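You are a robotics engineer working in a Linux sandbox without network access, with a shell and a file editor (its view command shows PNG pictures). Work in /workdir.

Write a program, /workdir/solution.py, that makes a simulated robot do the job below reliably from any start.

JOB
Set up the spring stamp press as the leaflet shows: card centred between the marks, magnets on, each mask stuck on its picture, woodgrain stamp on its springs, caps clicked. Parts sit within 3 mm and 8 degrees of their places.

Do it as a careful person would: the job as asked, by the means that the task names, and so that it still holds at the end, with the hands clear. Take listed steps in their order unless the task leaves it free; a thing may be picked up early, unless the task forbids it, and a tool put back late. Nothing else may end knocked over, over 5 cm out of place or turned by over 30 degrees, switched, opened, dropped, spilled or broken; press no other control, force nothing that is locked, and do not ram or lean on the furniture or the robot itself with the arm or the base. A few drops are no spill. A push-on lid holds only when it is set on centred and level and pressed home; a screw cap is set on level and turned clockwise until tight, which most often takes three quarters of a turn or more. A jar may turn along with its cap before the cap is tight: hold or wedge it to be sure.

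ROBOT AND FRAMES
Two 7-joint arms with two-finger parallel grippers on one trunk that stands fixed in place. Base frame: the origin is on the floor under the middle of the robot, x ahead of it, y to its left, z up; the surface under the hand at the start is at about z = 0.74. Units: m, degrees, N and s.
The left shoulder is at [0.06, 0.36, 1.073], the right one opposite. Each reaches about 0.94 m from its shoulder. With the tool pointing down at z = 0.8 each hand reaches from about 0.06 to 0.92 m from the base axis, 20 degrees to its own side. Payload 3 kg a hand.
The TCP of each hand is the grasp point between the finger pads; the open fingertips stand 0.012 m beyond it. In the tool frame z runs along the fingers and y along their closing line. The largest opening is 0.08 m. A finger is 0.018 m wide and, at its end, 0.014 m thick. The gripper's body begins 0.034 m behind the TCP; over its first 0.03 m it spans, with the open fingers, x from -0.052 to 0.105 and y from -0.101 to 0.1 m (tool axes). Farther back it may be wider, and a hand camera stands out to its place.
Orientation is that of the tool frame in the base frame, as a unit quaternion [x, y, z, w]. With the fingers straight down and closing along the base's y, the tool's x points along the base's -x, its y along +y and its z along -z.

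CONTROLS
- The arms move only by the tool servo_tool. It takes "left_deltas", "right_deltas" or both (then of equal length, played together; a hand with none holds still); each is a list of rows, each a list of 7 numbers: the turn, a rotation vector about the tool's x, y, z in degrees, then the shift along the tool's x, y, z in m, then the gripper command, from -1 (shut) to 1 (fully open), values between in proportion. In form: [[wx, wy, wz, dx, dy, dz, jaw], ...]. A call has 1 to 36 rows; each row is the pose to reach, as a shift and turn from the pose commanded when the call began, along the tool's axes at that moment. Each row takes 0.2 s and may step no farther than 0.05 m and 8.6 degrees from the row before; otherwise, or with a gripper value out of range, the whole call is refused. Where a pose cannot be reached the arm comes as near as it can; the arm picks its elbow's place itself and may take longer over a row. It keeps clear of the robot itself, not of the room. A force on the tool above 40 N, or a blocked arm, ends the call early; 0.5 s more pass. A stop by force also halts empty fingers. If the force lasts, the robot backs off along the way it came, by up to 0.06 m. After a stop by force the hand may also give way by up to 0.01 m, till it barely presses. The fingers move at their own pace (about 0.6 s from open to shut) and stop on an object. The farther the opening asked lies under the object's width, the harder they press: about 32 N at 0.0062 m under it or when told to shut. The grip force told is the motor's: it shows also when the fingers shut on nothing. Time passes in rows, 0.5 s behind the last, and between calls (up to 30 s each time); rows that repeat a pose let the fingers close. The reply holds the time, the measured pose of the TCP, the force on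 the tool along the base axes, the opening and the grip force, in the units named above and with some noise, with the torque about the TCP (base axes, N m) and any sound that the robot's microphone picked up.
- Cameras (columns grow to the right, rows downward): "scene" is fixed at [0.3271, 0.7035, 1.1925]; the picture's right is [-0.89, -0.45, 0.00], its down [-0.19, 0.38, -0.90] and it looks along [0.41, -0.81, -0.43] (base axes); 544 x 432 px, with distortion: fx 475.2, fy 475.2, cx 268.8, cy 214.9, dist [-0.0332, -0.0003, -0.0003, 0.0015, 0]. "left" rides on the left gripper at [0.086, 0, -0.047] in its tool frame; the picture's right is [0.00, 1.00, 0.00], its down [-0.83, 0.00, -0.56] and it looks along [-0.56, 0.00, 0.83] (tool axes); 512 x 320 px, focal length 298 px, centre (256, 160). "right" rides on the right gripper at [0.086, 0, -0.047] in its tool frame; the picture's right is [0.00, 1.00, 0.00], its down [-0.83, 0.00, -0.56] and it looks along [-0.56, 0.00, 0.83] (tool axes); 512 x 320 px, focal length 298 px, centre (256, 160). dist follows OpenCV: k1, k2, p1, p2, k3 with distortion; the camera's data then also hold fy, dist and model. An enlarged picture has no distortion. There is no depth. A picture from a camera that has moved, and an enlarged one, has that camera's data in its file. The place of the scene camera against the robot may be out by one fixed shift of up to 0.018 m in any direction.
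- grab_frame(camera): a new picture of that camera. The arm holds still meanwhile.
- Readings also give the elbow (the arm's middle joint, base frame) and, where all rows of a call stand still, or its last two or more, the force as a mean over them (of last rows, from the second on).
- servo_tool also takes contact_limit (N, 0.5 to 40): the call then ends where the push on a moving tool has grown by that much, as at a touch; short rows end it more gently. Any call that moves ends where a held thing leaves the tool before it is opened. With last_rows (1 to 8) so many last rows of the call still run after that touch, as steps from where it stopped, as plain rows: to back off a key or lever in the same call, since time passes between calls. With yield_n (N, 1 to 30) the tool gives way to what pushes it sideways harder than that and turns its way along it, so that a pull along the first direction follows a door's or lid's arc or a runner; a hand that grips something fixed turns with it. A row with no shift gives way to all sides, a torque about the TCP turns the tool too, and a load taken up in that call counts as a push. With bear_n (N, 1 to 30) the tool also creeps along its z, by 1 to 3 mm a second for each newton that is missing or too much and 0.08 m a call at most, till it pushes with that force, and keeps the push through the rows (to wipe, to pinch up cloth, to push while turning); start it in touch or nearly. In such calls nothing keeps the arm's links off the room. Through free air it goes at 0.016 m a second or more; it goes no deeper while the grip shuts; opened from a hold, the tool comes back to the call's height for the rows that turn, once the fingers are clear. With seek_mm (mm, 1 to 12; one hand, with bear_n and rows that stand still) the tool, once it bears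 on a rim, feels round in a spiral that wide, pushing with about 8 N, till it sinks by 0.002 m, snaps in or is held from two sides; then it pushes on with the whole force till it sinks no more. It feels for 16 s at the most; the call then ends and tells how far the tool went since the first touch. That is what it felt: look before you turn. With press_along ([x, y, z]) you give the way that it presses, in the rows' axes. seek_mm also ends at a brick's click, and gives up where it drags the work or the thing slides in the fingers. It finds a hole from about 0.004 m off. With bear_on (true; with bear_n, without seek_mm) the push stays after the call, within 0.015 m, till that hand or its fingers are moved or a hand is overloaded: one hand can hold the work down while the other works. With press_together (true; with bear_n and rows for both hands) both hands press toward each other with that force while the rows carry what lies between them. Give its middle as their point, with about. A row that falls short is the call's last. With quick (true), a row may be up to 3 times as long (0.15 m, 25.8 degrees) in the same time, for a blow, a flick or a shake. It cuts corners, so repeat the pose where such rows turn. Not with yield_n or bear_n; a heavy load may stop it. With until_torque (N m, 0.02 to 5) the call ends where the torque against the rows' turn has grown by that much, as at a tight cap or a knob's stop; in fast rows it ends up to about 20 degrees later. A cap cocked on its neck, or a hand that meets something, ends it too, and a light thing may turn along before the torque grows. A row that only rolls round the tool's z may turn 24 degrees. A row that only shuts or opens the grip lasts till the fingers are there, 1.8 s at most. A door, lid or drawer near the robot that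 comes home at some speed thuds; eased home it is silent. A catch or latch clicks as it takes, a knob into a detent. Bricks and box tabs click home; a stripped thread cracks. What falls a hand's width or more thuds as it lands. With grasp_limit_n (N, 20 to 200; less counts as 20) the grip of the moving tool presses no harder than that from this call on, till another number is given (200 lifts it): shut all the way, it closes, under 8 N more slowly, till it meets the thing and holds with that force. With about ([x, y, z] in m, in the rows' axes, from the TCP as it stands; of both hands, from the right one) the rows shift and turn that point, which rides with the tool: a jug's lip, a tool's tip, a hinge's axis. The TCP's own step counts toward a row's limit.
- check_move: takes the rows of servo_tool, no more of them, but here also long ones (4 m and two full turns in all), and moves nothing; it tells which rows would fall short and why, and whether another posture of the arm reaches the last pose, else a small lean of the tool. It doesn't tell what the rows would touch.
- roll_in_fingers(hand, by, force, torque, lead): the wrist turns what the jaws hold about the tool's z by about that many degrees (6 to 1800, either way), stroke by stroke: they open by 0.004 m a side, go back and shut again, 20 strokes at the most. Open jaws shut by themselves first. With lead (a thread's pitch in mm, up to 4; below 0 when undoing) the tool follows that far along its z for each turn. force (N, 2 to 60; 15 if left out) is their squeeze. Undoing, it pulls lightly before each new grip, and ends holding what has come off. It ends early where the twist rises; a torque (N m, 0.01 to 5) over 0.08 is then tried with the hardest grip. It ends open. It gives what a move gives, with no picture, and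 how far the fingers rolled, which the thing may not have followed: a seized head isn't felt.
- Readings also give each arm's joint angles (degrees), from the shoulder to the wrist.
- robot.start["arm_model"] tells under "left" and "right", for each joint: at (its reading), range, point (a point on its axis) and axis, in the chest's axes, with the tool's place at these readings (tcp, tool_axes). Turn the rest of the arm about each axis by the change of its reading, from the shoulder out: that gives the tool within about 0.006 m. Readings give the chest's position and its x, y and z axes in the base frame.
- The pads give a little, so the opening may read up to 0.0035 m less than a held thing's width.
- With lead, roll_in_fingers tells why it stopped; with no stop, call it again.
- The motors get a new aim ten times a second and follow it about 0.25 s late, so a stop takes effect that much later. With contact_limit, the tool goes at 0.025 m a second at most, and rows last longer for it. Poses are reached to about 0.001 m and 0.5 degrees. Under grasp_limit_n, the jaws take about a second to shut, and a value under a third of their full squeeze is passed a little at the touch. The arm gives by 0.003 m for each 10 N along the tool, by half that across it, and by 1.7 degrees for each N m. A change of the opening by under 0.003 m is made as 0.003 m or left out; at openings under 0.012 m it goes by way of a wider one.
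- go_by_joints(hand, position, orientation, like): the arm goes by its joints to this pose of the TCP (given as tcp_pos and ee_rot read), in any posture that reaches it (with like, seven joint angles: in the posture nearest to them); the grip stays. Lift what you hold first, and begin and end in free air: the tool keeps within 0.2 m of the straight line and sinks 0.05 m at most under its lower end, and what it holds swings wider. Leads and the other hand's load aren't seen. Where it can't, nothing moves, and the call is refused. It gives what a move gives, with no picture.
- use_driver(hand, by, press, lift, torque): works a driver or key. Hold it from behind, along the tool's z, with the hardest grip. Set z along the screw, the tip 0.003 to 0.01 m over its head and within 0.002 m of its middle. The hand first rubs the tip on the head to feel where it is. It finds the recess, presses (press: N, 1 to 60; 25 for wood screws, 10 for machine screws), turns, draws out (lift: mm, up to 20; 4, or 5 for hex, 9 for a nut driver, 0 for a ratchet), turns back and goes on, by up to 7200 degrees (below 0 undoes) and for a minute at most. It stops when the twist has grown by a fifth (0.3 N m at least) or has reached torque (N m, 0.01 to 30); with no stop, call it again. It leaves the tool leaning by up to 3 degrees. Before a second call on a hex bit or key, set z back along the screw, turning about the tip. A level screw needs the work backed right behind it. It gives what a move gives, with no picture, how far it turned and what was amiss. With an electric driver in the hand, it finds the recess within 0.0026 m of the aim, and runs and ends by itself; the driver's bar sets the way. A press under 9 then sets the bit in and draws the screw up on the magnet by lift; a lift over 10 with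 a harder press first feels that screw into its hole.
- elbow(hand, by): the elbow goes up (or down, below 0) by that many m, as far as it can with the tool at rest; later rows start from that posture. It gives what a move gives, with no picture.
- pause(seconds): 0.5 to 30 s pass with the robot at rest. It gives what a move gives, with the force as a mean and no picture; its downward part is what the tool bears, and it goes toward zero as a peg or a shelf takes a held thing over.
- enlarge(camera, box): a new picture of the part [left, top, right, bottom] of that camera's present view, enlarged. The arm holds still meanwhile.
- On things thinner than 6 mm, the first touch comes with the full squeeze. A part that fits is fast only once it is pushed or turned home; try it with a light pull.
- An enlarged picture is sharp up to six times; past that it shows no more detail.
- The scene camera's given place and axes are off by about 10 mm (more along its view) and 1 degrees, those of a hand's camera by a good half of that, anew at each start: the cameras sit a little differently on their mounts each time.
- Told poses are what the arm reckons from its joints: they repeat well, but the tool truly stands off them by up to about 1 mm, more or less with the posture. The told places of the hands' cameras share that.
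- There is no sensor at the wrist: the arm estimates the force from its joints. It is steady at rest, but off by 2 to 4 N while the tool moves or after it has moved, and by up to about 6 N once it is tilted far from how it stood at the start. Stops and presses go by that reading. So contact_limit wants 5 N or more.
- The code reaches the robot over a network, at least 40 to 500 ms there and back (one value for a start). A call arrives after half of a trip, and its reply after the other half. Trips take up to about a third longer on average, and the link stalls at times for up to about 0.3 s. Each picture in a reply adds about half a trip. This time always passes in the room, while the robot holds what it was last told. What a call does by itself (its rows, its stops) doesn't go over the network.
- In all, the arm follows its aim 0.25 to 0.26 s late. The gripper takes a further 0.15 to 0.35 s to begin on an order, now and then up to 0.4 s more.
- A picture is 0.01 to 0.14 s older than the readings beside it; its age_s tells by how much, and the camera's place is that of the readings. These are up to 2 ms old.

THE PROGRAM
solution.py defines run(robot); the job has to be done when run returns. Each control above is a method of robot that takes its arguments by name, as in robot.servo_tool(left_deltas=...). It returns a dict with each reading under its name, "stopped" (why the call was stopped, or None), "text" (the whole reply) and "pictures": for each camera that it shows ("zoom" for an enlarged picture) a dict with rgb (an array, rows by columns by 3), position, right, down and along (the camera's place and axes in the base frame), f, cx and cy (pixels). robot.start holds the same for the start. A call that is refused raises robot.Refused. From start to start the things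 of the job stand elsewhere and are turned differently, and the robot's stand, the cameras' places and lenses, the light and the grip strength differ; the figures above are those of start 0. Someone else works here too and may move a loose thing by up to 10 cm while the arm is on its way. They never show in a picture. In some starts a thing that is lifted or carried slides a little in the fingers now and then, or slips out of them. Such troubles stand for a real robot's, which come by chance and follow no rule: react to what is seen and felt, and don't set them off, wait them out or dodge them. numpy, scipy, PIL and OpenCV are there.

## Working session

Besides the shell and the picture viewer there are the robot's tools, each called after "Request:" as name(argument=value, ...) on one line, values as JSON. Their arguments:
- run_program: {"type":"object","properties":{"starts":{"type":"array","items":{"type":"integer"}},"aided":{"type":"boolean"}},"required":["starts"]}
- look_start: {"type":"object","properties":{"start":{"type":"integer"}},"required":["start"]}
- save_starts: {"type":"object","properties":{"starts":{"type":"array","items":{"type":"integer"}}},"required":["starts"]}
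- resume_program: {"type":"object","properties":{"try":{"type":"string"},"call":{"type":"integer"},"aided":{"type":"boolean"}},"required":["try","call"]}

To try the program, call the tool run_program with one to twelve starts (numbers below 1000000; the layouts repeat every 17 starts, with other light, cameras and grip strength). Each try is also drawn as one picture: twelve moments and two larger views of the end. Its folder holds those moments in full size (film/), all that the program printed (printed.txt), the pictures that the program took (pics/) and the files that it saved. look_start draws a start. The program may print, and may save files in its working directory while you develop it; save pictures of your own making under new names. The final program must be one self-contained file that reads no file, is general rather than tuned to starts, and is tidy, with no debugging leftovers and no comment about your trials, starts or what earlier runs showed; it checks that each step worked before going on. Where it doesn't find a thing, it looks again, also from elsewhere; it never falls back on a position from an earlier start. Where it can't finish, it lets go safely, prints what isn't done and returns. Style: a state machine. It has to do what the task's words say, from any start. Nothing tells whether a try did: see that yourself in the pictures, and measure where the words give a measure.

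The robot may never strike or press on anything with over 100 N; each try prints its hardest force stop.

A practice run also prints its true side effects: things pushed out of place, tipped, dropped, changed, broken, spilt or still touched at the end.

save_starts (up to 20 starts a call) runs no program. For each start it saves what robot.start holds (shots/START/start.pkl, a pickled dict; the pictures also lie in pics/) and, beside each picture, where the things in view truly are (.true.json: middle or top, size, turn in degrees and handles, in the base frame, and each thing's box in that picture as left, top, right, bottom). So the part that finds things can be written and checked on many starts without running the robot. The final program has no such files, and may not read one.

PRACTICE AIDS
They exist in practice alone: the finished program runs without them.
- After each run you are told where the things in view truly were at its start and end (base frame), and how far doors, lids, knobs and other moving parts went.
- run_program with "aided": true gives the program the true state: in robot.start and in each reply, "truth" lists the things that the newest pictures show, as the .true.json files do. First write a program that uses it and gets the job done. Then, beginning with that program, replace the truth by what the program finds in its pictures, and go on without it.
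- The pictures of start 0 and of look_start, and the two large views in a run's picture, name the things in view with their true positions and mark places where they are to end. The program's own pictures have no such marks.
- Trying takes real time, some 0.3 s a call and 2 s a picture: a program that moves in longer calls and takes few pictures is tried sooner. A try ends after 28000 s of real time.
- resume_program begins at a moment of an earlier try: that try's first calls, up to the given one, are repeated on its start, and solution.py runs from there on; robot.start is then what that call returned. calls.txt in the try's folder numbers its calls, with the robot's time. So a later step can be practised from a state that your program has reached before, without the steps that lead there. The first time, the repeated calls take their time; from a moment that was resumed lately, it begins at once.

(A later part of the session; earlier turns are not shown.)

```bash
cd /workdir; ls; wc -l src/*.py
```

```text
L
S
build
cal6.pkl
card.npy
carry.pkl
d0.py
dev.py
e.py
e1.py
e2.py
e3.py
e4.py
ed.py
fake.py
lib0.py
m1.py
m2.py
m3.py
m4.py
m5.py
m6.py
masks.pkl
masks.txt
outl.pkl
p1.py
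p2.py
p3.py
p4.py
p5.py
pics
ratio.py
rt.py
runs
shots
sol.py
solution.py
src
start0
t1.py
t2.py
t20.py
t21.py
t22.py
t23.py
t24.py
t25.py
t26.py
t27.py
t28.py
t29.py
t3.py
t30.py
t31.py
t32.py
t33.py
t34.py
t35.py
t36.py
t37.py
t38.py
t39.py
t4.py
t40.py
t41.py
t42.py
t43.py
t44.py
t45.py
t46.py
t47.py
t48.py
t49.py
t5.py
t6.py
t7.py
t8.py
t9.py
tile.py
tru.py
v
x
   23 src/10_head.py
  102 src/20_geometry.py
  274 src/30_seeing.py
  360 src/40_things.py
   60 src/50_calibration.py
   93 src/55_bench.py
  313 src/60_arm.py
  452 src/70_steps.py
  325 src/80_job.py
 2002 total
```

```bash
cd /workdir; cat src/60_arm.py
```

```text
# ---------------------------------------------------------------- the arms

DOWN = turn(y=180)
OPEN = 80 * MM
RULED_OUT = 100             # the cost from which a pose is not used
FINGERTIP = 12.5 * MM
LONGEST_STRETCH = 0.711     # from shoulder to wrist, a little short of a straight arm
BODY = mm(((-22, -101, -60), (22, 101, -33)), ((-33, -101, -110), (33, 101, -60)),
          ((-55, -20, -100), (0, 20, -44)), ((-45, -45, -260), (45, 45, -110)),
          ((0, -8, -90), (92, 8, -60)))
CAMERA_CASE = mm((-8, -14, -33), (20, 14, -5))      # from the lens, along the tool's axes
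SIDE_ROOM = 0.56            # from the middle of the kit; there may be a wall beyond
SPIN = (-103.0, 193.0)      # the wrist's roll, toward the robot's middle, short of its stops


def hand_axes(yaw, tilt=0.0, roll=0.0):
    """Tool axes; at yaw 0 the camera is on the robot's side, and tilt lowers the camera."""
    return turn(z=yaw) @ turn(y=-tilt) @ turn(x=roll) @ DOWN


def finger_boxes(opening):
    """The fingers as boxes in the tool frame, each given by its lowest and highest corner."""
    gap = opening / 2 / MM
    return np.array([np.sort(mm((-half, side * gap, top), (half, side * (gap + thick), end)), 0)
                     for side in (-1, 1) for half, thick, top, end
                     in ((9, 14, -6, 12.5), (10, 19, -18, -6), (11, 27, -33, -18))])


def box_gaps(boxes, points):
    """How near the points come to each box."""
    outside = np.maximum(boxes[:, :1] - points, points - boxes[:, 1:]).clip(0)
    return np.sqrt((outside ** 2).sum(2).min(1, initial=1.0))


def lowest(pose, boxes, up=UP):
    """The height of the lowest corner of boxes that are given in that frame."""
    return pose.p @ up + (boxes * (up @ pose.axes)).min(1).sum(1).min()


class Arm:
    """One arm with its gripper and camera."""

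    def __init__(self, robot, side, bench):
        self.robot, self.side, self.bench = robot, side, bench
        self.load = None    # the thing in the fingers and its pose in the tool frame
        self.width = 0.0    # how wide it is between them
        start = robot.start
        self.reading = start
        self.aim, self.jaw = self.pose, OPEN
        self.inward = -1 if side == "left" else 1
        self.shoulder = (np.array(start["chest position"])
                         + np.array(start["arm_model"][side]["point"][0]) @ start["chest axes"])
        self.home = Pose(self.shoulder + (0.36, 0, -0.04), hand_axes(0))
        self.mount = Pose()
        self.platen = None  # the platen's height as this arm reckons it, once calibrated
        self.drift = np.zeros(3)    # how far off, in the tool frame, it tends to set masks down
        self.heard = []
        self.told_camera = self.pose.inverse() * View(start["pictures"][side], Pose()).told

    @property
    def pose(self):
        return Pose(self.read("tcp_pos"), Rotation.from_quat(self.read("ee_rot")).as_matrix())

    @property
    def camera(self):
        """The camera's pose in the tool frame."""
        return self.told_camera * self.mount

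    def read(self, name):
        return self.reading[f"{self.side}_{name}"]

    # -- what it can reach

    def azimuth(self, point):
        return heading(point - self.shoulder)

    def stretch(self, pose):
        flange, along = pose((0, 0, -0.207)), pose.axes[:, 2]
        back = self.shoulder - flange
        across = back - (back @ along) * along
        return norm(back - 0.088 * across / norm(across))

    def split(self, pose):
        """A pose's lean (a rotation vector) and its yaw, counted as the wrist would take it."""
        upright = pose.axes @ DOWN.T
        axis = np.cross(UP, upright[:, 2])
        lean = axis * Pose(axes=upright).tilt / max(norm(axis), 1e-9)
        middle = self.azimuth(pose.p) + self.inward * np.mean(SPIN)
        return lean, middle + wrap(heading((turn(*-lean) @ upright)[:, 0]) - middle)

    def spin(self, pose):
        return self.inward * (self.split(pose)[1] - self.azimuth(pose.p))

    def strain(self, pose):
        """How hard the arm finds a pose: 0 is easy, infinite is beyond it."""
        stretch, spin = self.stretch(pose), self.spin(pose)
        if stretch > LONGEST_STRETCH or not SPIN[0] <= spin <= SPIN[1]:
            return np.inf
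        return 2 * ramp(stretch, 0.685, LONGEST_STRETCH) ** 2 + (spin / 180) ** 2

    def between(self, start, end, step=40 * MM, angle=8.0):
        """Poses on a straight way to `end` that turn the wrist the way round that it can go."""
        (lean0, yaw0), (lean1, yaw1) = self.split(start), self.split(end)
        turning = norm(lean1 - lean0) + abs(yaw1 - yaw0)
        count = int(np.ceil(max(norm(end.p - start.p) / step, turning / angle, 1)))
        return [Pose(start.p + (end.p - start.p) * s,
                     turn(*lean0 + (lean1 - lean0) * s) @ hand_axes(yaw0 + (yaw1 - yaw0) * s))
                for s in np.linspace(0, 1, count + 1)[1:]]

    # -- what it would hit

    def room(self, pose, points, opening):
        """The gaps between the parts of the hand in that pose and their surroundings."""
        body = np.r_[BODY, [self.camera.p + CAMERA_CASE]]
        near = pose.local(points[apart(points, pose.p) < 0.22])
        inward = np.array([0, self.inward, 0])
        return np.r_[box_gaps(np.r_[body, finger_boxes(opening)], near),
                     lowest(pose, body) - self.bench.table - 24 * MM,
                     lowest(pose, body, inward) - self.inward * self.bench.middle[1] + SIDE_ROOM]

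    def risk(self, pose, points, opening, lifts=(0, 20, 45)):
        """What speaks against coming down to a pose: 0 is nothing, infinite rules it out."""
        strain = self.strain(pose)
        if strain == np.inf:
            return strain
        gaps = np.min([self.room(pose.shifted(UP * lift * MM), points, opening)
                       for lift in lifts], 0)
        too_close = (gaps < (1 if self.load else 3) * MM).sum()
        return strain + 3 * (ramp(gaps, 16 * MM, 0) ** 2).sum() + RULED_OUT * too_close

    def best(self, options, points, opening, lifts=(0, 20, 45)):
        """Of (pose, cost) pairs, the one with the least cost and risk together, and that sum."""
        chosen, least = None, RULED_OUT
        for pose, cost in sorted(options, key=lambda option: option[1] + self.strain(option[0])):
            if cost + self.strain(pose) >= least:
                break
            cost += self.risk(pose, points, opening, lifts)
            if cost < least:
                chosen, least = pose, cost
        return chosen, least

    def headroom(self, pose, points):
        """The smallest gap around the hand and its load on their way through a pose."""
        if self.stretch(pose) > LONGEST_STRETCH + 3 * MM:
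            return -1.0
        floor = self.bench.table + 26 * MM
        gaps = [*self.room(pose, points, self.read("opening")),
                lowest(pose, finger_boxes(self.read("opening"))) - floor]
        if self.load:
            bounds, held = self.load[0].bounds[None], pose * self.load[1]
            gaps += [*box_gaps(bounds, held.local(points)), lowest(held, bounds) - floor]
        return min(gaps)

    # -- moving

    def reckoned_aim(self):
        """The pose that the motors aim at; the joints stick a little to either side of it."""
        off = self.aim.inverse() * self.pose
        if norm(off.p) > 1.5 * MM or norm(turn_of(off.axes)) > 1.2:
            return self.pose
        return self.aim * Pose(off.p / 3, turn(*turn_of(off.axes) / 3))

    def play(self, poses, jaws=None, **options):
        """Goes through poses, one to a row, and tells why it stopped, or None."""
        base = self.reckoned_aim()
        rows = list(zip(poses, jaws or [self.jaw] * len(poses)))
        while rows:
            deltas = []
            while rows and len(deltas) < 24:
                change = base.inverse() * rows[0][0]
                if deltas and norm(turn_of(change.axes)) > 160:
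                    break
                last, self.jaw = rows.pop(0)
                deltas.append([*map(float, turn_of(change.axes)), *map(float, change.p),
                               float(np.clip(2 * self.jaw / OPEN - 1, -1, 1))])
            self.reading = self.robot.servo_tool(**{f"{self.side}_deltas": deltas}, **options)
            self.heard += [self.reading["heard"]] if self.reading.get("heard") else []
            if self.reading["stopped"]:
                self.aim = self.pose
                if "left the tool" in self.reading["stopped"]:
                    self.lose_load()
                return self.reading["stopped"]
            self.aim = base = last
        return None

    def way(self, *goals, step=40 * MM):
        poses = [goals[0]]
        for goal in goals[1:]:
            poses += self.between(poses[-1], goal, step)
        return poses[1:]

    def go(self, *goals, exact=False):
        """Moves through free air by way of the goals."""
        step = (25 if self.load else 40) * MM
        stopped = self.play(self.way(self.pose, *goals, goals[-1], step=step))
        if not stopped and norm(self.pose.p - goals[-1].p) > (0.7 if exact else 3) * MM:
            stopped = self.play(self.way(self.pose, goals[-1], step=step))
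        if stopped:
            raise Trouble(f"the {self.side} arm was stopped: {stopped}")
        if norm(self.pose.p - goals[-1].p) > (4 if exact else 60) * MM:
            raise Trouble(f"the {self.side} arm fell short")

    def travel(self, goal, exact=False):
        """Goes to a pose by the lowest way that keeps the hand and its load clear."""
        points, routes = self.bench.obstacles(), []
        for drawn_in, height in itertools.product((0, 0.25, 0.45), (60, 75, 90, 110, 135, 170, 220)):
            route = [pose.shifted(UP * max(0, self.bench.table + height * MM - pose.p[2]))
                     for pose in (self.pose, goal)]
            if drawn_in:
                route[1:1] = [pose.shifted((self.shoulder - pose.p) * (drawn_in, drawn_in, 0))
                              for pose in route]
            gap = min(self.headroom(pose, points) for pose in self.way(*route, step=15 * MM))
            routes.append((route, gap))
            if gap > 14 * MM:
                break
        self.go(*ranked(routes, -np.inf)[0], goal, exact=exact)

    def feel(self, *goals, limit=7, step=1.5 * MM):
        """Creeps by way of the goals or to the first touch, and tells how far short it ended."""
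        self.play(self.way(self.pose, *goals, step=step), contact_limit=limit)
        return norm(self.pose.p - goals[-1].p)

    def ease(self, goal):
        """Goes to a pose on a way that should be free, and tells whether it was."""
        return any(self.feel(goal, step=3 * MM) < 1.5 * MM for _ in range(2))

    def note_bump(self):
        reach = self.read("opening") / 2 + 7 * MM
        tips = self.pose([(0, side * reach, FINGERTIP) for side in (-1, 1)])
        self.bench.bumps = np.r_[self.bench.bumps, tips]

    def refresh(self):
        self.reading = self.robot.pause(seconds=0.5)

    def rise(self, height=45 * MM):
        self.go(self.pose.shifted(UP * height))

    def set_jaw(self, opening, **options):
        self.play([self.pose], [opening], **options)
        return self.read("opening")

    def is_loaded(self):
        """Whether the jaws are shut on their load; a thin one does not hold them apart."""
        return self.load is not None and (self.width < 3 * MM or self.read("opening") > 0.6 * MM)

    def has_load(self):
        return self.is_loaded() and -3.5 * MM < self.read("opening") - self.width < 2 * MM

    def take(self, thing, pose, grip, squeeze):
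        self.load, self.width = (thing, self.pose.inverse() * pose), grip.width
        self.set_jaw(0, grasp_limit_n=squeeze)
        self.bench.forget(pose.p)
        if not self.has_load():
            self.bench.expect(thing, pose)
            self.let_go(grip.wide)
            raise Trouble(f"the fingers did not shut on the {thing.name}")
        if isinstance(thing, Mask) and apart(pose.p, self.bench.press.p) > 0.12:
            self.bench.vacated[self.side].append(pose.p)

    def lose_load(self):
        """Takes note that the load must have fallen to the table below."""
        if self.load:
            thing, held = self.load
            self.bench.expect(thing, level((*self.pose(held.p)[:2], self.bench.table)))
        self.load = None

    def let_go(self, opening, lift=45 * MM):
        self.load = None
        self.set_jaw(opening)
        self.rise(lift)

    # -- looking

    def aimed(self, target, distance, axes):
        """The tool pose, with these axes, in which the camera looks at a target."""
        return Pose(target - axes @ self.camera((0, 0, distance)), axes)

    def vantage(self, target, distance, yaws=(0, -30, 30, 60), tilts=(-15, -5, 5, 15, 25)):
        """A clear pose for looking down on a target as steeply as may be, or None."""
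        options = [(self.aimed(target, distance,
                               hand_axes(self.azimuth(target) + self.inward * yaw, tilt)),
                    ((tilt + 20) / 25) ** 2 + rank / 4)
                   for rank, yaw in enumerate(yaws) for tilt in tilts]
        points = self.bench.obstacles()
        if self.load:
            options = [option for option in options if self.headroom(option[0], points) > 10 * MM]
        return self.best(options, points, self.read("opening"), (-15, 0))[0]

    def visit(self, target, distance, **choice):
        """Points the camera at a target from above, and tells whether the hand could get there."""
        pose = self.vantage(target, distance, **choice)
        if pose:
            self.travel(pose)
        return bool(pose)

    def look(self, target, distance, **choice):
        return self.snap() if self.visit(target, distance, **choice) else None

    def view(self, picture):
        return View(picture, self.mount, self.pose, finger_boxes(self.read("opening")))

    def snap(self):
        return self.view(self.robot.grab_frame(camera=self.side)["pictures"][self.side])

    def zoom(self, point, width):
        """An enlarged picture whose height takes in `width` round a point."""
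        view = self.view(self.robot.start["pictures"][self.side])
        view.pose = self.pose * self.camera
        share = np.clip(width * view.scale(point) / view.size[1], 1 / 6, 1)
        half = view.size * share / 2
        middle = np.clip(view.pixels(point), half, view.size - half)
        frame = [*map(float, middle - half), *map(float, middle + half)]
        return self.view(self.robot.enlarge(camera=self.side, box=frame)["pictures"]["zoom"])
```

```bash
cd /workdir; cat src/70_steps.py
```

```text
# ---------------------------------------------------------------- the steps of the leaflet

class Grip:
    """A way to hold a thing: the tool's pose in the thing's frame, and the jaws' openings.

    `tips` is the height (mm) of the fingertips over the thing's origin, and `skews` are the
    turns of the thing that the closing jaws put right by themselves.
    """

    def __init__(self, tips, yaw, tilt, width=0, slack=0, skews=(0,)):
        axes, lean = hand_axes(yaw, tilt), np.radians(abs(tilt))
        pads = tips + 6.5 * np.cos(lean) + 9 * np.sin(lean)
        self.pose = Pose(mm(0, 0, pads) - axes @ mm(0, 0, 6), axes)
        self.width, self.wide, self.loose = mm(width, width + slack, width + 7)
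        self.cost, self.skews = (tilt / 25) ** 2, skews


class Step:
    """One part of the leaflet: a thing, its place on the press and how it gets there."""

    side = "right"
    squeeze = 20
    clearance = 22 * MM     # from the thing's place up to where it is first held over it
    TILTS = range(-35, 26, 5)

    def __init__(self, name, thing, place, grips=()):
        self.name, self.thing, self.place, self.grips = name, thing, level(place), grips
        self.found = self.view = self.grip = None
        self.source = None  # where it was taken from

    def target(self, bench):
        return bench.press * self.place

    def goal(self, bench):
        """Where the thing is set down next."""
        return self.target(bench)

    def reach_for(self, arm, pose, held, points, opening, skews=(0,)):
        """The best tool pose for having the thing in a pose, and what speaks against it."""
        return arm.best([(pose * way * level((0, 0, 0), skew) * held, abs(skew) / 10)
                         for way in self.thing.symmetries for skew in skews], points, opening)

    def grip_between(self, arm, start, end):
        """The grip that best suits both poses of the thing, with the tool's pose at the first."""
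        points, plans = arm.bench.obstacles(without=self.found.p), []
        for grip in self.grips:
            _, there = self.reach_for(arm, end, grip.pose, points, grip.loose)
            if there < RULED_OUT:
                tool, here = self.reach_for(arm, start, grip.pose, points, grip.wide, grip.skews)
                plans.append(((grip, tool), -grip.cost - here - there))
        return next(iter(ranked(plans, -RULED_OUT)), None)

    def plan(self, arm):
        return self.grip_between(arm, self.found, self.target(arm.bench))

    def look_again(self, arm):
        """Makes sure from close by that the thing is still there, and refines its pose."""
        view = arm.zoom(self.found(self.thing.middle), self.thing.span)
        sight = (self.found.p - self.view.pose.p) / norm(self.found.p - self.view.pose.p)
        poses = [self.thing.refine([self.view, view], self.found.shifted(sight * depth * MM))
                 for depth in (0, -5, 5, -10, 10)]
        pose, _ = max(poses, key=score)
        if support(view, self.thing.model, pose, self.thing.blur) < self.thing.sure - 0.2:
            raise Trouble(f"the {self.name} is no longer where it was")
        return pose

    def pick(self, arm):
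        plan = self.plan(arm)
        if plan is None:
            raise Trouble("no grip on it is within reach and clear of its surroundings")
        self.grip, tool = plan
        arm.jaw = self.grip.wide
        arm.travel(tool.shifted(UP * 45 * MM))
        found = self.look_again(arm)
        tool, self.found = found * self.found.inverse() * tool, found
        arm.go(tool.shifted(UP * 28 * MM), exact=True)
        if not arm.ease(tool):
            arm.note_bump()
            raise Trouble(f"the fingers met something on their way to the {self.name}")
        arm.take(self.thing, tool * self.grip.pose.inverse(), self.grip, self.squeeze)
        if not arm.bench.on_press(found.p):
            self.source = found
        arm.rise(30 * MM)

    def in_hand(self, arm, view):
        """The thing's pose in the tool frame, as a view shows it between the fingers."""
        thing, held = arm.load

        def model(view, tool):
            return [(held(outline), *rest)
                    for outline, *rest in thing.held_model(view, tool * held)]

        fits = []
        for slid in (0, 3, 6):
            tool, _ = fit([view], model, arm.pose * Pose(mm(0, 0, slid)), "z", (3,), damping=0.2)
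            tool, share = fit([view], model, tool, "xyzYZ", (3, 2, 1.5), 0.7,
                              np.array([3, 3, 0.3, 2, 0.7]))
            fits.append((tool, share - slid / 200))
        tool, share = max(fits, key=score)
        return arm.pose.inverse() * tool * held if share > 0.5 else held

    def carry(self, arm):
        """Brings the thing over its place; gives the tool's pose for seating it."""
        bench = arm.bench
        tool, _ = self.reach_for(arm, self.goal(bench), arm.load[1].inverse(), bench.obstacles(),
                                 self.grip.loose)
        if tool is None:
            raise Trouble(f"the hand cannot bring the {self.name} to its place")
        way = self.goal(bench).inverse() * tool * arm.load[1]
        arm.travel(tool.shifted(UP * self.clearance))
        view = arm.snap()
        if not arm.has_load():
            raise Trouble(f"the {self.name} has shifted in the fingers or left them")
        if bench.on_press(self.goal(bench).p):
            bench.confirm_press(view)
        arm.load = self.thing, self.in_hand(arm, view)
        return self.goal(bench) * way * arm.load[1].inverse()

    def lower(self, arm, tool):
        """Lowers the thing until it bears on its place."""
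        arm.go(tool.shifted(UP * self.clearance), exact=True)
        if arm.feel(tool.shifted(-UP * 4 * MM)) > 13 * MM:
            raise Trouble(f"the {self.name} met something above its place")

    def seat(self, arm, tool):
        self.lower(arm, tool)
        arm.let_go(self.grip.loose)

    def put_back(self, arm):
        """Sets the thing down where it came from."""
        bench = arm.bench
        tool, _ = self.reach_for(arm, self.source, arm.load[1].inverse(), bench.obstacles(),
                                 self.grip.loose)
        if tool is None:
            raise Trouble(f"the hand cannot bring the {self.name} back")
        arm.travel(tool.shifted(UP * 25 * MM), exact=True)
        arm.feel(tool.shifted(-UP * 4 * MM))
        arm.let_go(self.grip.loose)
        bench.expect(self.thing, self.source)

    def inspect(self, arm):
        """The thing's pose in the frame of its place, or None where it is not seen there."""
        target = self.target(arm.bench)
        arm.visit(target(self.thing.middle), 0.2 + self.thing.span / 5)
        self.view = arm.zoom(target(self.thing.middle), self.thing.span)
        self.found, share = self.thing.verify(self.view, target)
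        error = target.inverse() * self.found
        return error if share > self.thing.sure - 0.15 and norm(error.p) < 10 * MM else None

    def is_right(self, error, slack=1.0):
        return norm(error.p) < slack * 2 * MM and abs(error.yaw) < slack * 5


class MagnetStep(Step):
    def __init__(self, name, x, y):
        super().__init__(name, MAGNET, mm(x, y, 0), [Grip(7.5, 0, t, 13, 14) for t in self.TILTS])

    def target(self, bench):
        return bench.press * bench.card * self.place

    def lower(self, arm, tool):
        """Stops just short of the card: held any closer, the magnet would jerk the press."""
        arm.go(tool.shifted(UP * self.clearance), exact=True)
        if not arm.ease(tool.shifted(UP * 3.3 * MM)):
            raise Trouble(f"the {self.name} met something above its place")


class MaskStep(Step):
    side = "left"

    def __init__(self, mask):
        ways = list(itertools.product((0, 180), self.TILTS))
        super().__init__(mask.name, mask, mask.place + mm(0, 0, 0.6),
                         [Grip(3.5, yaw + 90, tilt, 12, 12) for yaw, tilt in ways]
                         + [Grip(3.5, yaw, tilt, 1.6, 14, range(-30, 31, 10)) for yaw, tilt in ways])
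        self.layover = self.seating = None

    def target(self, bench):
        return bench.press * bench.card * self.place

    def goal(self, bench):
        return self.layover or self.target(bench)

    def plan(self, arm):
        """Where no one grip serves both ends, the mask is first set down in a handier pose."""
        target, self.layover = self.target(arm.bench), None
        plan = super().plan(arm)
        spots = [self.found.p, *arm.bench.vacated[self.side]]
        for skew, spot in itertools.product((0, -40, 40), spots):
            layover = level(spot, target.yaw + skew)
            if not plan and self.grip_between(arm, layover, target):
                plan = self.grip_between(arm, self.found, layover)
                self.layover = layover
        return plan

    def seat(self, arm, tool):
        """Sets the mask down and, on its picture, presses it on with about 10 N."""
        if self.layover:
            return super().seat(arm, tool)
        self.lower(arm, tool.shifted(-tool.axes @ arm.drift))
        arm.play([arm.pose.shifted(-UP * z * MM) for z in (2, 4, 5, 5, 5, 5, 2, 0.5)])
        arm.let_go(self.grip.loose, 22 * MM)
        self.seating = tool
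        return self.pat(arm)

    def inspect(self, arm):
        """Also learns from the mask just set down how to aim the next one."""
        error = super().inspect(arm)
        if error and self.seating and norm(error.p) < 4.5 * MM:
            arm.drift += 0.6 * error.p @ self.target(arm.bench).axes.T @ self.seating.axes
        self.seating = None
        return error

    def pat(self, arm):
        """Beds the freed mask down by ever lighter pats of the shut fingertips on top of its tab."""
        top, options = self.target(arm.bench) * Pose(mm(0, 0, 16.4)), []
        ways = [*itertools.product(range(0, 360, 30), [0]), *itertools.product((0, 180), self.TILTS)]
        for yaw, tilt in ways:
            tip = Pose(mm(9 * np.sign(tilt), 3, 0) + (0, 0, FINGERTIP))
            tool = top * Pose(axes=hand_axes(yaw, tilt)) * tip.inverse()
            options.append((tool, abs(tilt) / 10 + abs(arm.spin(tool) - arm.spin(arm.pose)) / 90))
        tool, _ = arm.best(options, arm.bench.obstacles(), 0)
        if tool is None:
            return
        arm.jaw = 0
        arm.go(tool.shifted(UP * 10 * MM), tool.shifted(UP * 3 * MM))
        for depth, lean in zip((2.4, 2, 1.6, 1.2, 0.8, 0.4, 0), itertools.cycle((0, 1.5, -1.5))):
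            leaning = top * Pose(axes=turn(y=lean)) * top.inverse() * tool
            arm.play([leaning.shifted(UP * z * MM) for z in (3, 0, *[-depth] * 5, 3)])
        arm.rise(12 * MM)


class SpringStep(Step):
    clearance = POST_TIP + 12 * MM

    def __init__(self, name, y):
        super().__init__(name, SPRING, mm(0, y, -4), [Grip(13.5, 0, t, 14, 14) for t in self.TILTS])

    def lower(self, arm, tool):
        arm.go(tool.shifted(UP * self.clearance), exact=True)
        short = arm.feel(tool, step=2.5 * MM)
        if short > POST_TIP - 8 * MM:
            raise Trouble(f"the {self.name} did not go over its post")
        if short > 2 * MM:
            arm.feel(tool, limit=10)


class BarStep(Step):
    squeeze = 200
    clearance = 31 * MM

    def __init__(self):
        super().__init__(BAR.name, BAR, mm(0, 0, 28.3),
                         [Grip(14.5, yaw, tilt, 30, 24) for yaw in range(0, 180, 15)
                          for tilt in range(-20, 21, 5)])

    def lower(self, arm, tool):
        arm.go(tool.shifted(UP * self.clearance), exact=True)
        short = arm.feel(tool)
        if short > 2 * MM:
            arm.play([arm.pose] * 12, bear_n=7, yield_n=3,
                     press_along=[float(v) for v in -arm.pose.axes[2]])
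        if arm.pose.p[2] - tool.p[2] > 18 * MM:
            raise Trouble("the stamp bar did not go over the posts")

    def is_right(self, error):
        return norm(error.p) < 3 * MM and error.tilt < 3


class CapStep(Step):
    squeeze = 200

    def __init__(self, name, y):
        super().__init__(name, CAP, mm(0, y, 37), [Grip(4.5, 0, t, 18, 14) for t in self.TILTS])
        self.clicked = False

    def lower(self, arm, tool):
        arm.go(tool.shifted(UP * self.clearance), exact=True)
        arm.heard.clear()
        short = arm.feel(tool.shifted(-UP * 10 * MM)) - 10 * MM
        if short > 8 * MM:
            raise Trouble(f"the {self.name} did not go over its post")
        for limit in (16, 28):
            if not arm.heard:
                arm.feel(tool.shifted(-UP * 20 * MM), limit=limit)
        self.clicked = bool(arm.heard)

    def is_right(self, error):
        return self.clicked and norm(error.p) < 3 * MM


class Righting(Step):
    """One move toward standing a fallen part up, on the bare table in front of the kit.

    It is first laid there with its top toward the robot. Taken with the hand leaning as far as it
    can one way, and set down with it leaning the other way, it then drops onto its foot.
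    """

    TIPS = 2.5              # mm over the ground
    LEANS = 32, -47

    def __init__(self, step):
        super().__init__(step.name, step.thing, mm(0, 0, 0))
        self.found, self.view, self.putting = step.found, step.view, None

    def plan(self, arm):
        thing, bench = self.thing, arm.bench
        points, middle = bench.obstacles(without=self.found.p), self.found(thing.middle)
        others = points[apart(points, middle) > 40 * MM]
        spot = max((bench.spot(-0.23, -y * arm.inward) for y in (0.16, 0.1, 0.22, 0.04)),
                   key=lambda spot: min(apart(others, spot).min(), 0.11))
        front, lying = level(spot, arm.azimuth(spot)), thing.is_lying(self.found)
        ground = level((*middle[:2], thing.ground(self.found)),
                       heading(-self.found.axes[:, 2]) if lying else front.yaw)
        waist = Pose(mm(-7 if thing is MAGNET else -2, 0, 0) * lying)
        if apart(middle, spot) < 70 * MM and abs(wrap(ground.yaw - front.yaw)) < 40:
            grip, end = (Grip(self.TIPS, 0, lean, 2 * thing.radius, 16) for lean in self.LEANS)
            plans = [((grip, waist * grip.pose, 0, front * end.pose), 0)]
        else:
            plans = []
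            for yaw, tilt, skew, side in itertools.product(range(0, 360, 90), range(-30, 31, 15),
                                                           (0, -15, 15), (0, -5, 5)):
                endwise = lying and yaw % 180
                grip = Grip(self.TIPS, yaw, tilt, thing.height if endwise else 2 * thing.radius, 14)
                held = (Pose(mm(0, side, 0)) if endwise else waist) * grip.pose
                cost = sum(arm.risk(way * held, points, grip.wide, (0, 25))
                           for way in (ground * level((0, 0, 0), skew), front))
                cost += grip.cost + (not endwise) + abs(skew) / 10 + abs(side) / 4
                plans.append(((grip, held, skew, front * held), -cost))
        for grip, held, skew, self.putting in ranked(plans, -RULED_OUT):
            grip.pose = self.found.inverse() * ground * held
            return grip, ground * level((0, 0, 0), skew) * held
        return None

    def carry(self, arm):
        arm.travel(self.putting.shifted(UP * 45 * MM))
        return self.putting

    def seat(self, arm, tool):
        arm.go(tool.shifted(UP * 16 * MM))
        arm.feel(tool.shifted(-UP * 6 * MM), limit=5, step=MM)
        arm.bench.expect(self.thing, arm.pose * arm.load[1])
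        arm.let_go(self.grip.wide)


class CardStep(Step):
    """The card is raised where it juts out from its rest, and laid down over its far edge.

    Until the jaws shut on it, and after they open, it lies on the heel of the lower pad.
    """

    side = "left"
    squeeze = 200
    HEEL = -4.5 * MM            # along the tool
    HEEL_HEIGHT = 22.3 * MM     # over the table, with the fingertip just clear of it
    REST_HEIGHT = 24 * MM
    ON_REST = 47, 111           # the y of the line that the card turns about, and how far off
    ON_PLATEN = 62, 142         # the heel is then; the shutting jaws squeeze the card out a little

    def __init__(self):
        super().__init__(CARD.name, CARD, mm(0, 0, 1))

    def propping(self, frame, hinge, slope, pitch, opening):
        """The tool pose in which the heel bears a sloping card, to one side of the near post.

        The card rises at `slope` toward the robot, and the fingers point `pitch` below the level.
        """
        heel = mm(34, hinge[0], 0) - turn(x=-slope) @ mm(0, hinge[1], 0)
        axes = turn(x=90 - pitch) @ DOWN
        return frame * Pose(heel - axes @ (0, -opening / 2, self.HEEL), axes)

    def hinged(self, frame, hinge, rows, first, last):
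        """Tool poses and jaw openings for going from one (slope, pitch, opening) to another."""
        stages = np.linspace(first, last, rows + 1)[1:]
        return [self.propping(frame, hinge, *stage) for stage in stages], list(stages[:, 2])

    def under(self, bench, back):
        """The tool pose with the lower finger on the table, `back` short of its place."""
        frame = level((*self.found.p[:2], bench.table + self.HEEL_HEIGHT), self.found.yaw)
        return self.propping(frame * Pose((0, -back, 0)), self.ON_REST, 0, 46, OPEN)

    def pick(self, arm):
        bench, arm.jaw = arm.bench, OPEN
        if bench.on_press(self.found.p) or self.found.p[2] < bench.table + 15 * MM:
            raise Trouble("the card lies flat, with no room for a finger below it")
        arm.travel(self.under(bench, 30 * MM).shifted(UP * 50 * MM))
        self.found = self.look_again(arm)
        arm.go(self.under(bench, 30 * MM).shifted(UP * 5 * MM), exact=True)
        if arm.feel(self.under(bench, 20 * MM), self.under(bench, -2 * MM), limit=14) > 3 * MM:
            raise Trouble("the fingers met something on their way to the card")
        rest = level((*self.found.p[:2], bench.table + self.REST_HEIGHT), self.found.yaw), self.ON_REST
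        arm.play(*self.hinged(*rest, 21, (0, 46, OPEN), (17, 45, 14 * MM)))
        arm.play([self.propping(*rest, 17, 45, 10 * MM)] * 2, [0, 0], grasp_limit_n=self.squeeze)
        arm.load, arm.width = (CARD, self.propping(Pose(), self.ON_PLATEN, 0, 0, 0).inverse()), MM
        arm.go(*self.hinged(*rest, 7, (17, 45, 9 * MM), (30, 30, 0))[0])
        arm.rise(40 * MM)
        bench.forget(self.found.p)

    def footing(self, bench):
        return self.propping(bench.press, self.ON_PLATEN, 35, 35, 0).shifted(UP * MM)

    def carry(self, arm):
        arm.travel(self.footing(arm.bench).shifted(UP * 50 * MM))
        arm.bench.confirm_press(arm.snap())
        return self.footing(arm.bench)

    def seat(self, arm, tool):
        platen = arm.bench.press, self.ON_PLATEN
        arm.go(tool.shifted(UP * 10 * MM), tool, exact=True)
        arm.load = None
        arm.play([self.propping(*platen, 35, 35, 12 * MM)] * 3, [12 * MM] * 3)
        arm.play(*self.hinged(*platen, 22, (35, 35, 12 * MM), (9.8, 43, OPEN)))
        arm.go(arm.pose.shifted(arm.bench.press.axes @ mm(0, -20, 0)))
        arm.rise(90 * MM)

    def inspect(self, arm):
        return arm.bench.card and self.place.inverse() * arm.bench.card

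    def is_right(self, error):
        return norm(error.p) < 2.5 * MM and abs(error.yaw) < 3

    def centre(self, arm):
        """Slides the card to the middle under the tips of the spread fingers.

        It goes by a detour, since the card only turns with the fingers while it slides.
        """
        press, error, opening = arm.bench.press, self.inspect(arm), 66 * MM
        options = [(press * error * level(mm(0, y, 1)) * Grip(0, yaw, tilt).pose,
                    (tilt / 5) ** 2 + (y / 15) ** 2 + abs(abs(yaw) - 90) / 30)
                   for y in (0, -15, 15, -30) for yaw in range(-180, 180, 15) for tilt in (0, 5, 10)]
        tool, _ = arm.best(options, arm.bench.obstacles(), opening)
        if tool is None:
            raise Trouble("the hand cannot reach the card on the press")
        arm.jaw = opening
        arm.travel(tool.shifted(UP * 45 * MM))
        arm.bench.confirm_press(arm.snap())
        arm.go(tool.shifted(UP * 6 * MM), exact=True)
        arm.feel(tool.shifted(-UP * 6 * MM))
        arm.play([arm.pose.shifted(-UP * 5 * MM)] * 3)
        start = arm.pose
        goal = press * error.inverse() * press.inverse() * start
        aside = Pose(goal.p + press.axes @ mm(8, 0, 0), turn(z=-error.yaw / 2) @ start.axes)
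        arm.play(arm.way(start, aside, goal, goal, step=2 * MM))
        arm.play([goal] * 2)
        arm.play([arm.pose.shifted(UP * height * MM) for height in (3, 6, 12, 25, 45)])


def leaflet():
    """The steps in the leaflet's order."""
    return [CardStep(), MagnetStep("far magnet", -42, 55), MagnetStep("near magnet", 42, -55),
            *map(MaskStep, MASKS), SpringStep("far spring", 100), SpringStep("near spring", -100),
            BarStep(), CapStep("far cap", 100), CapStep("near cap", -100)]
```

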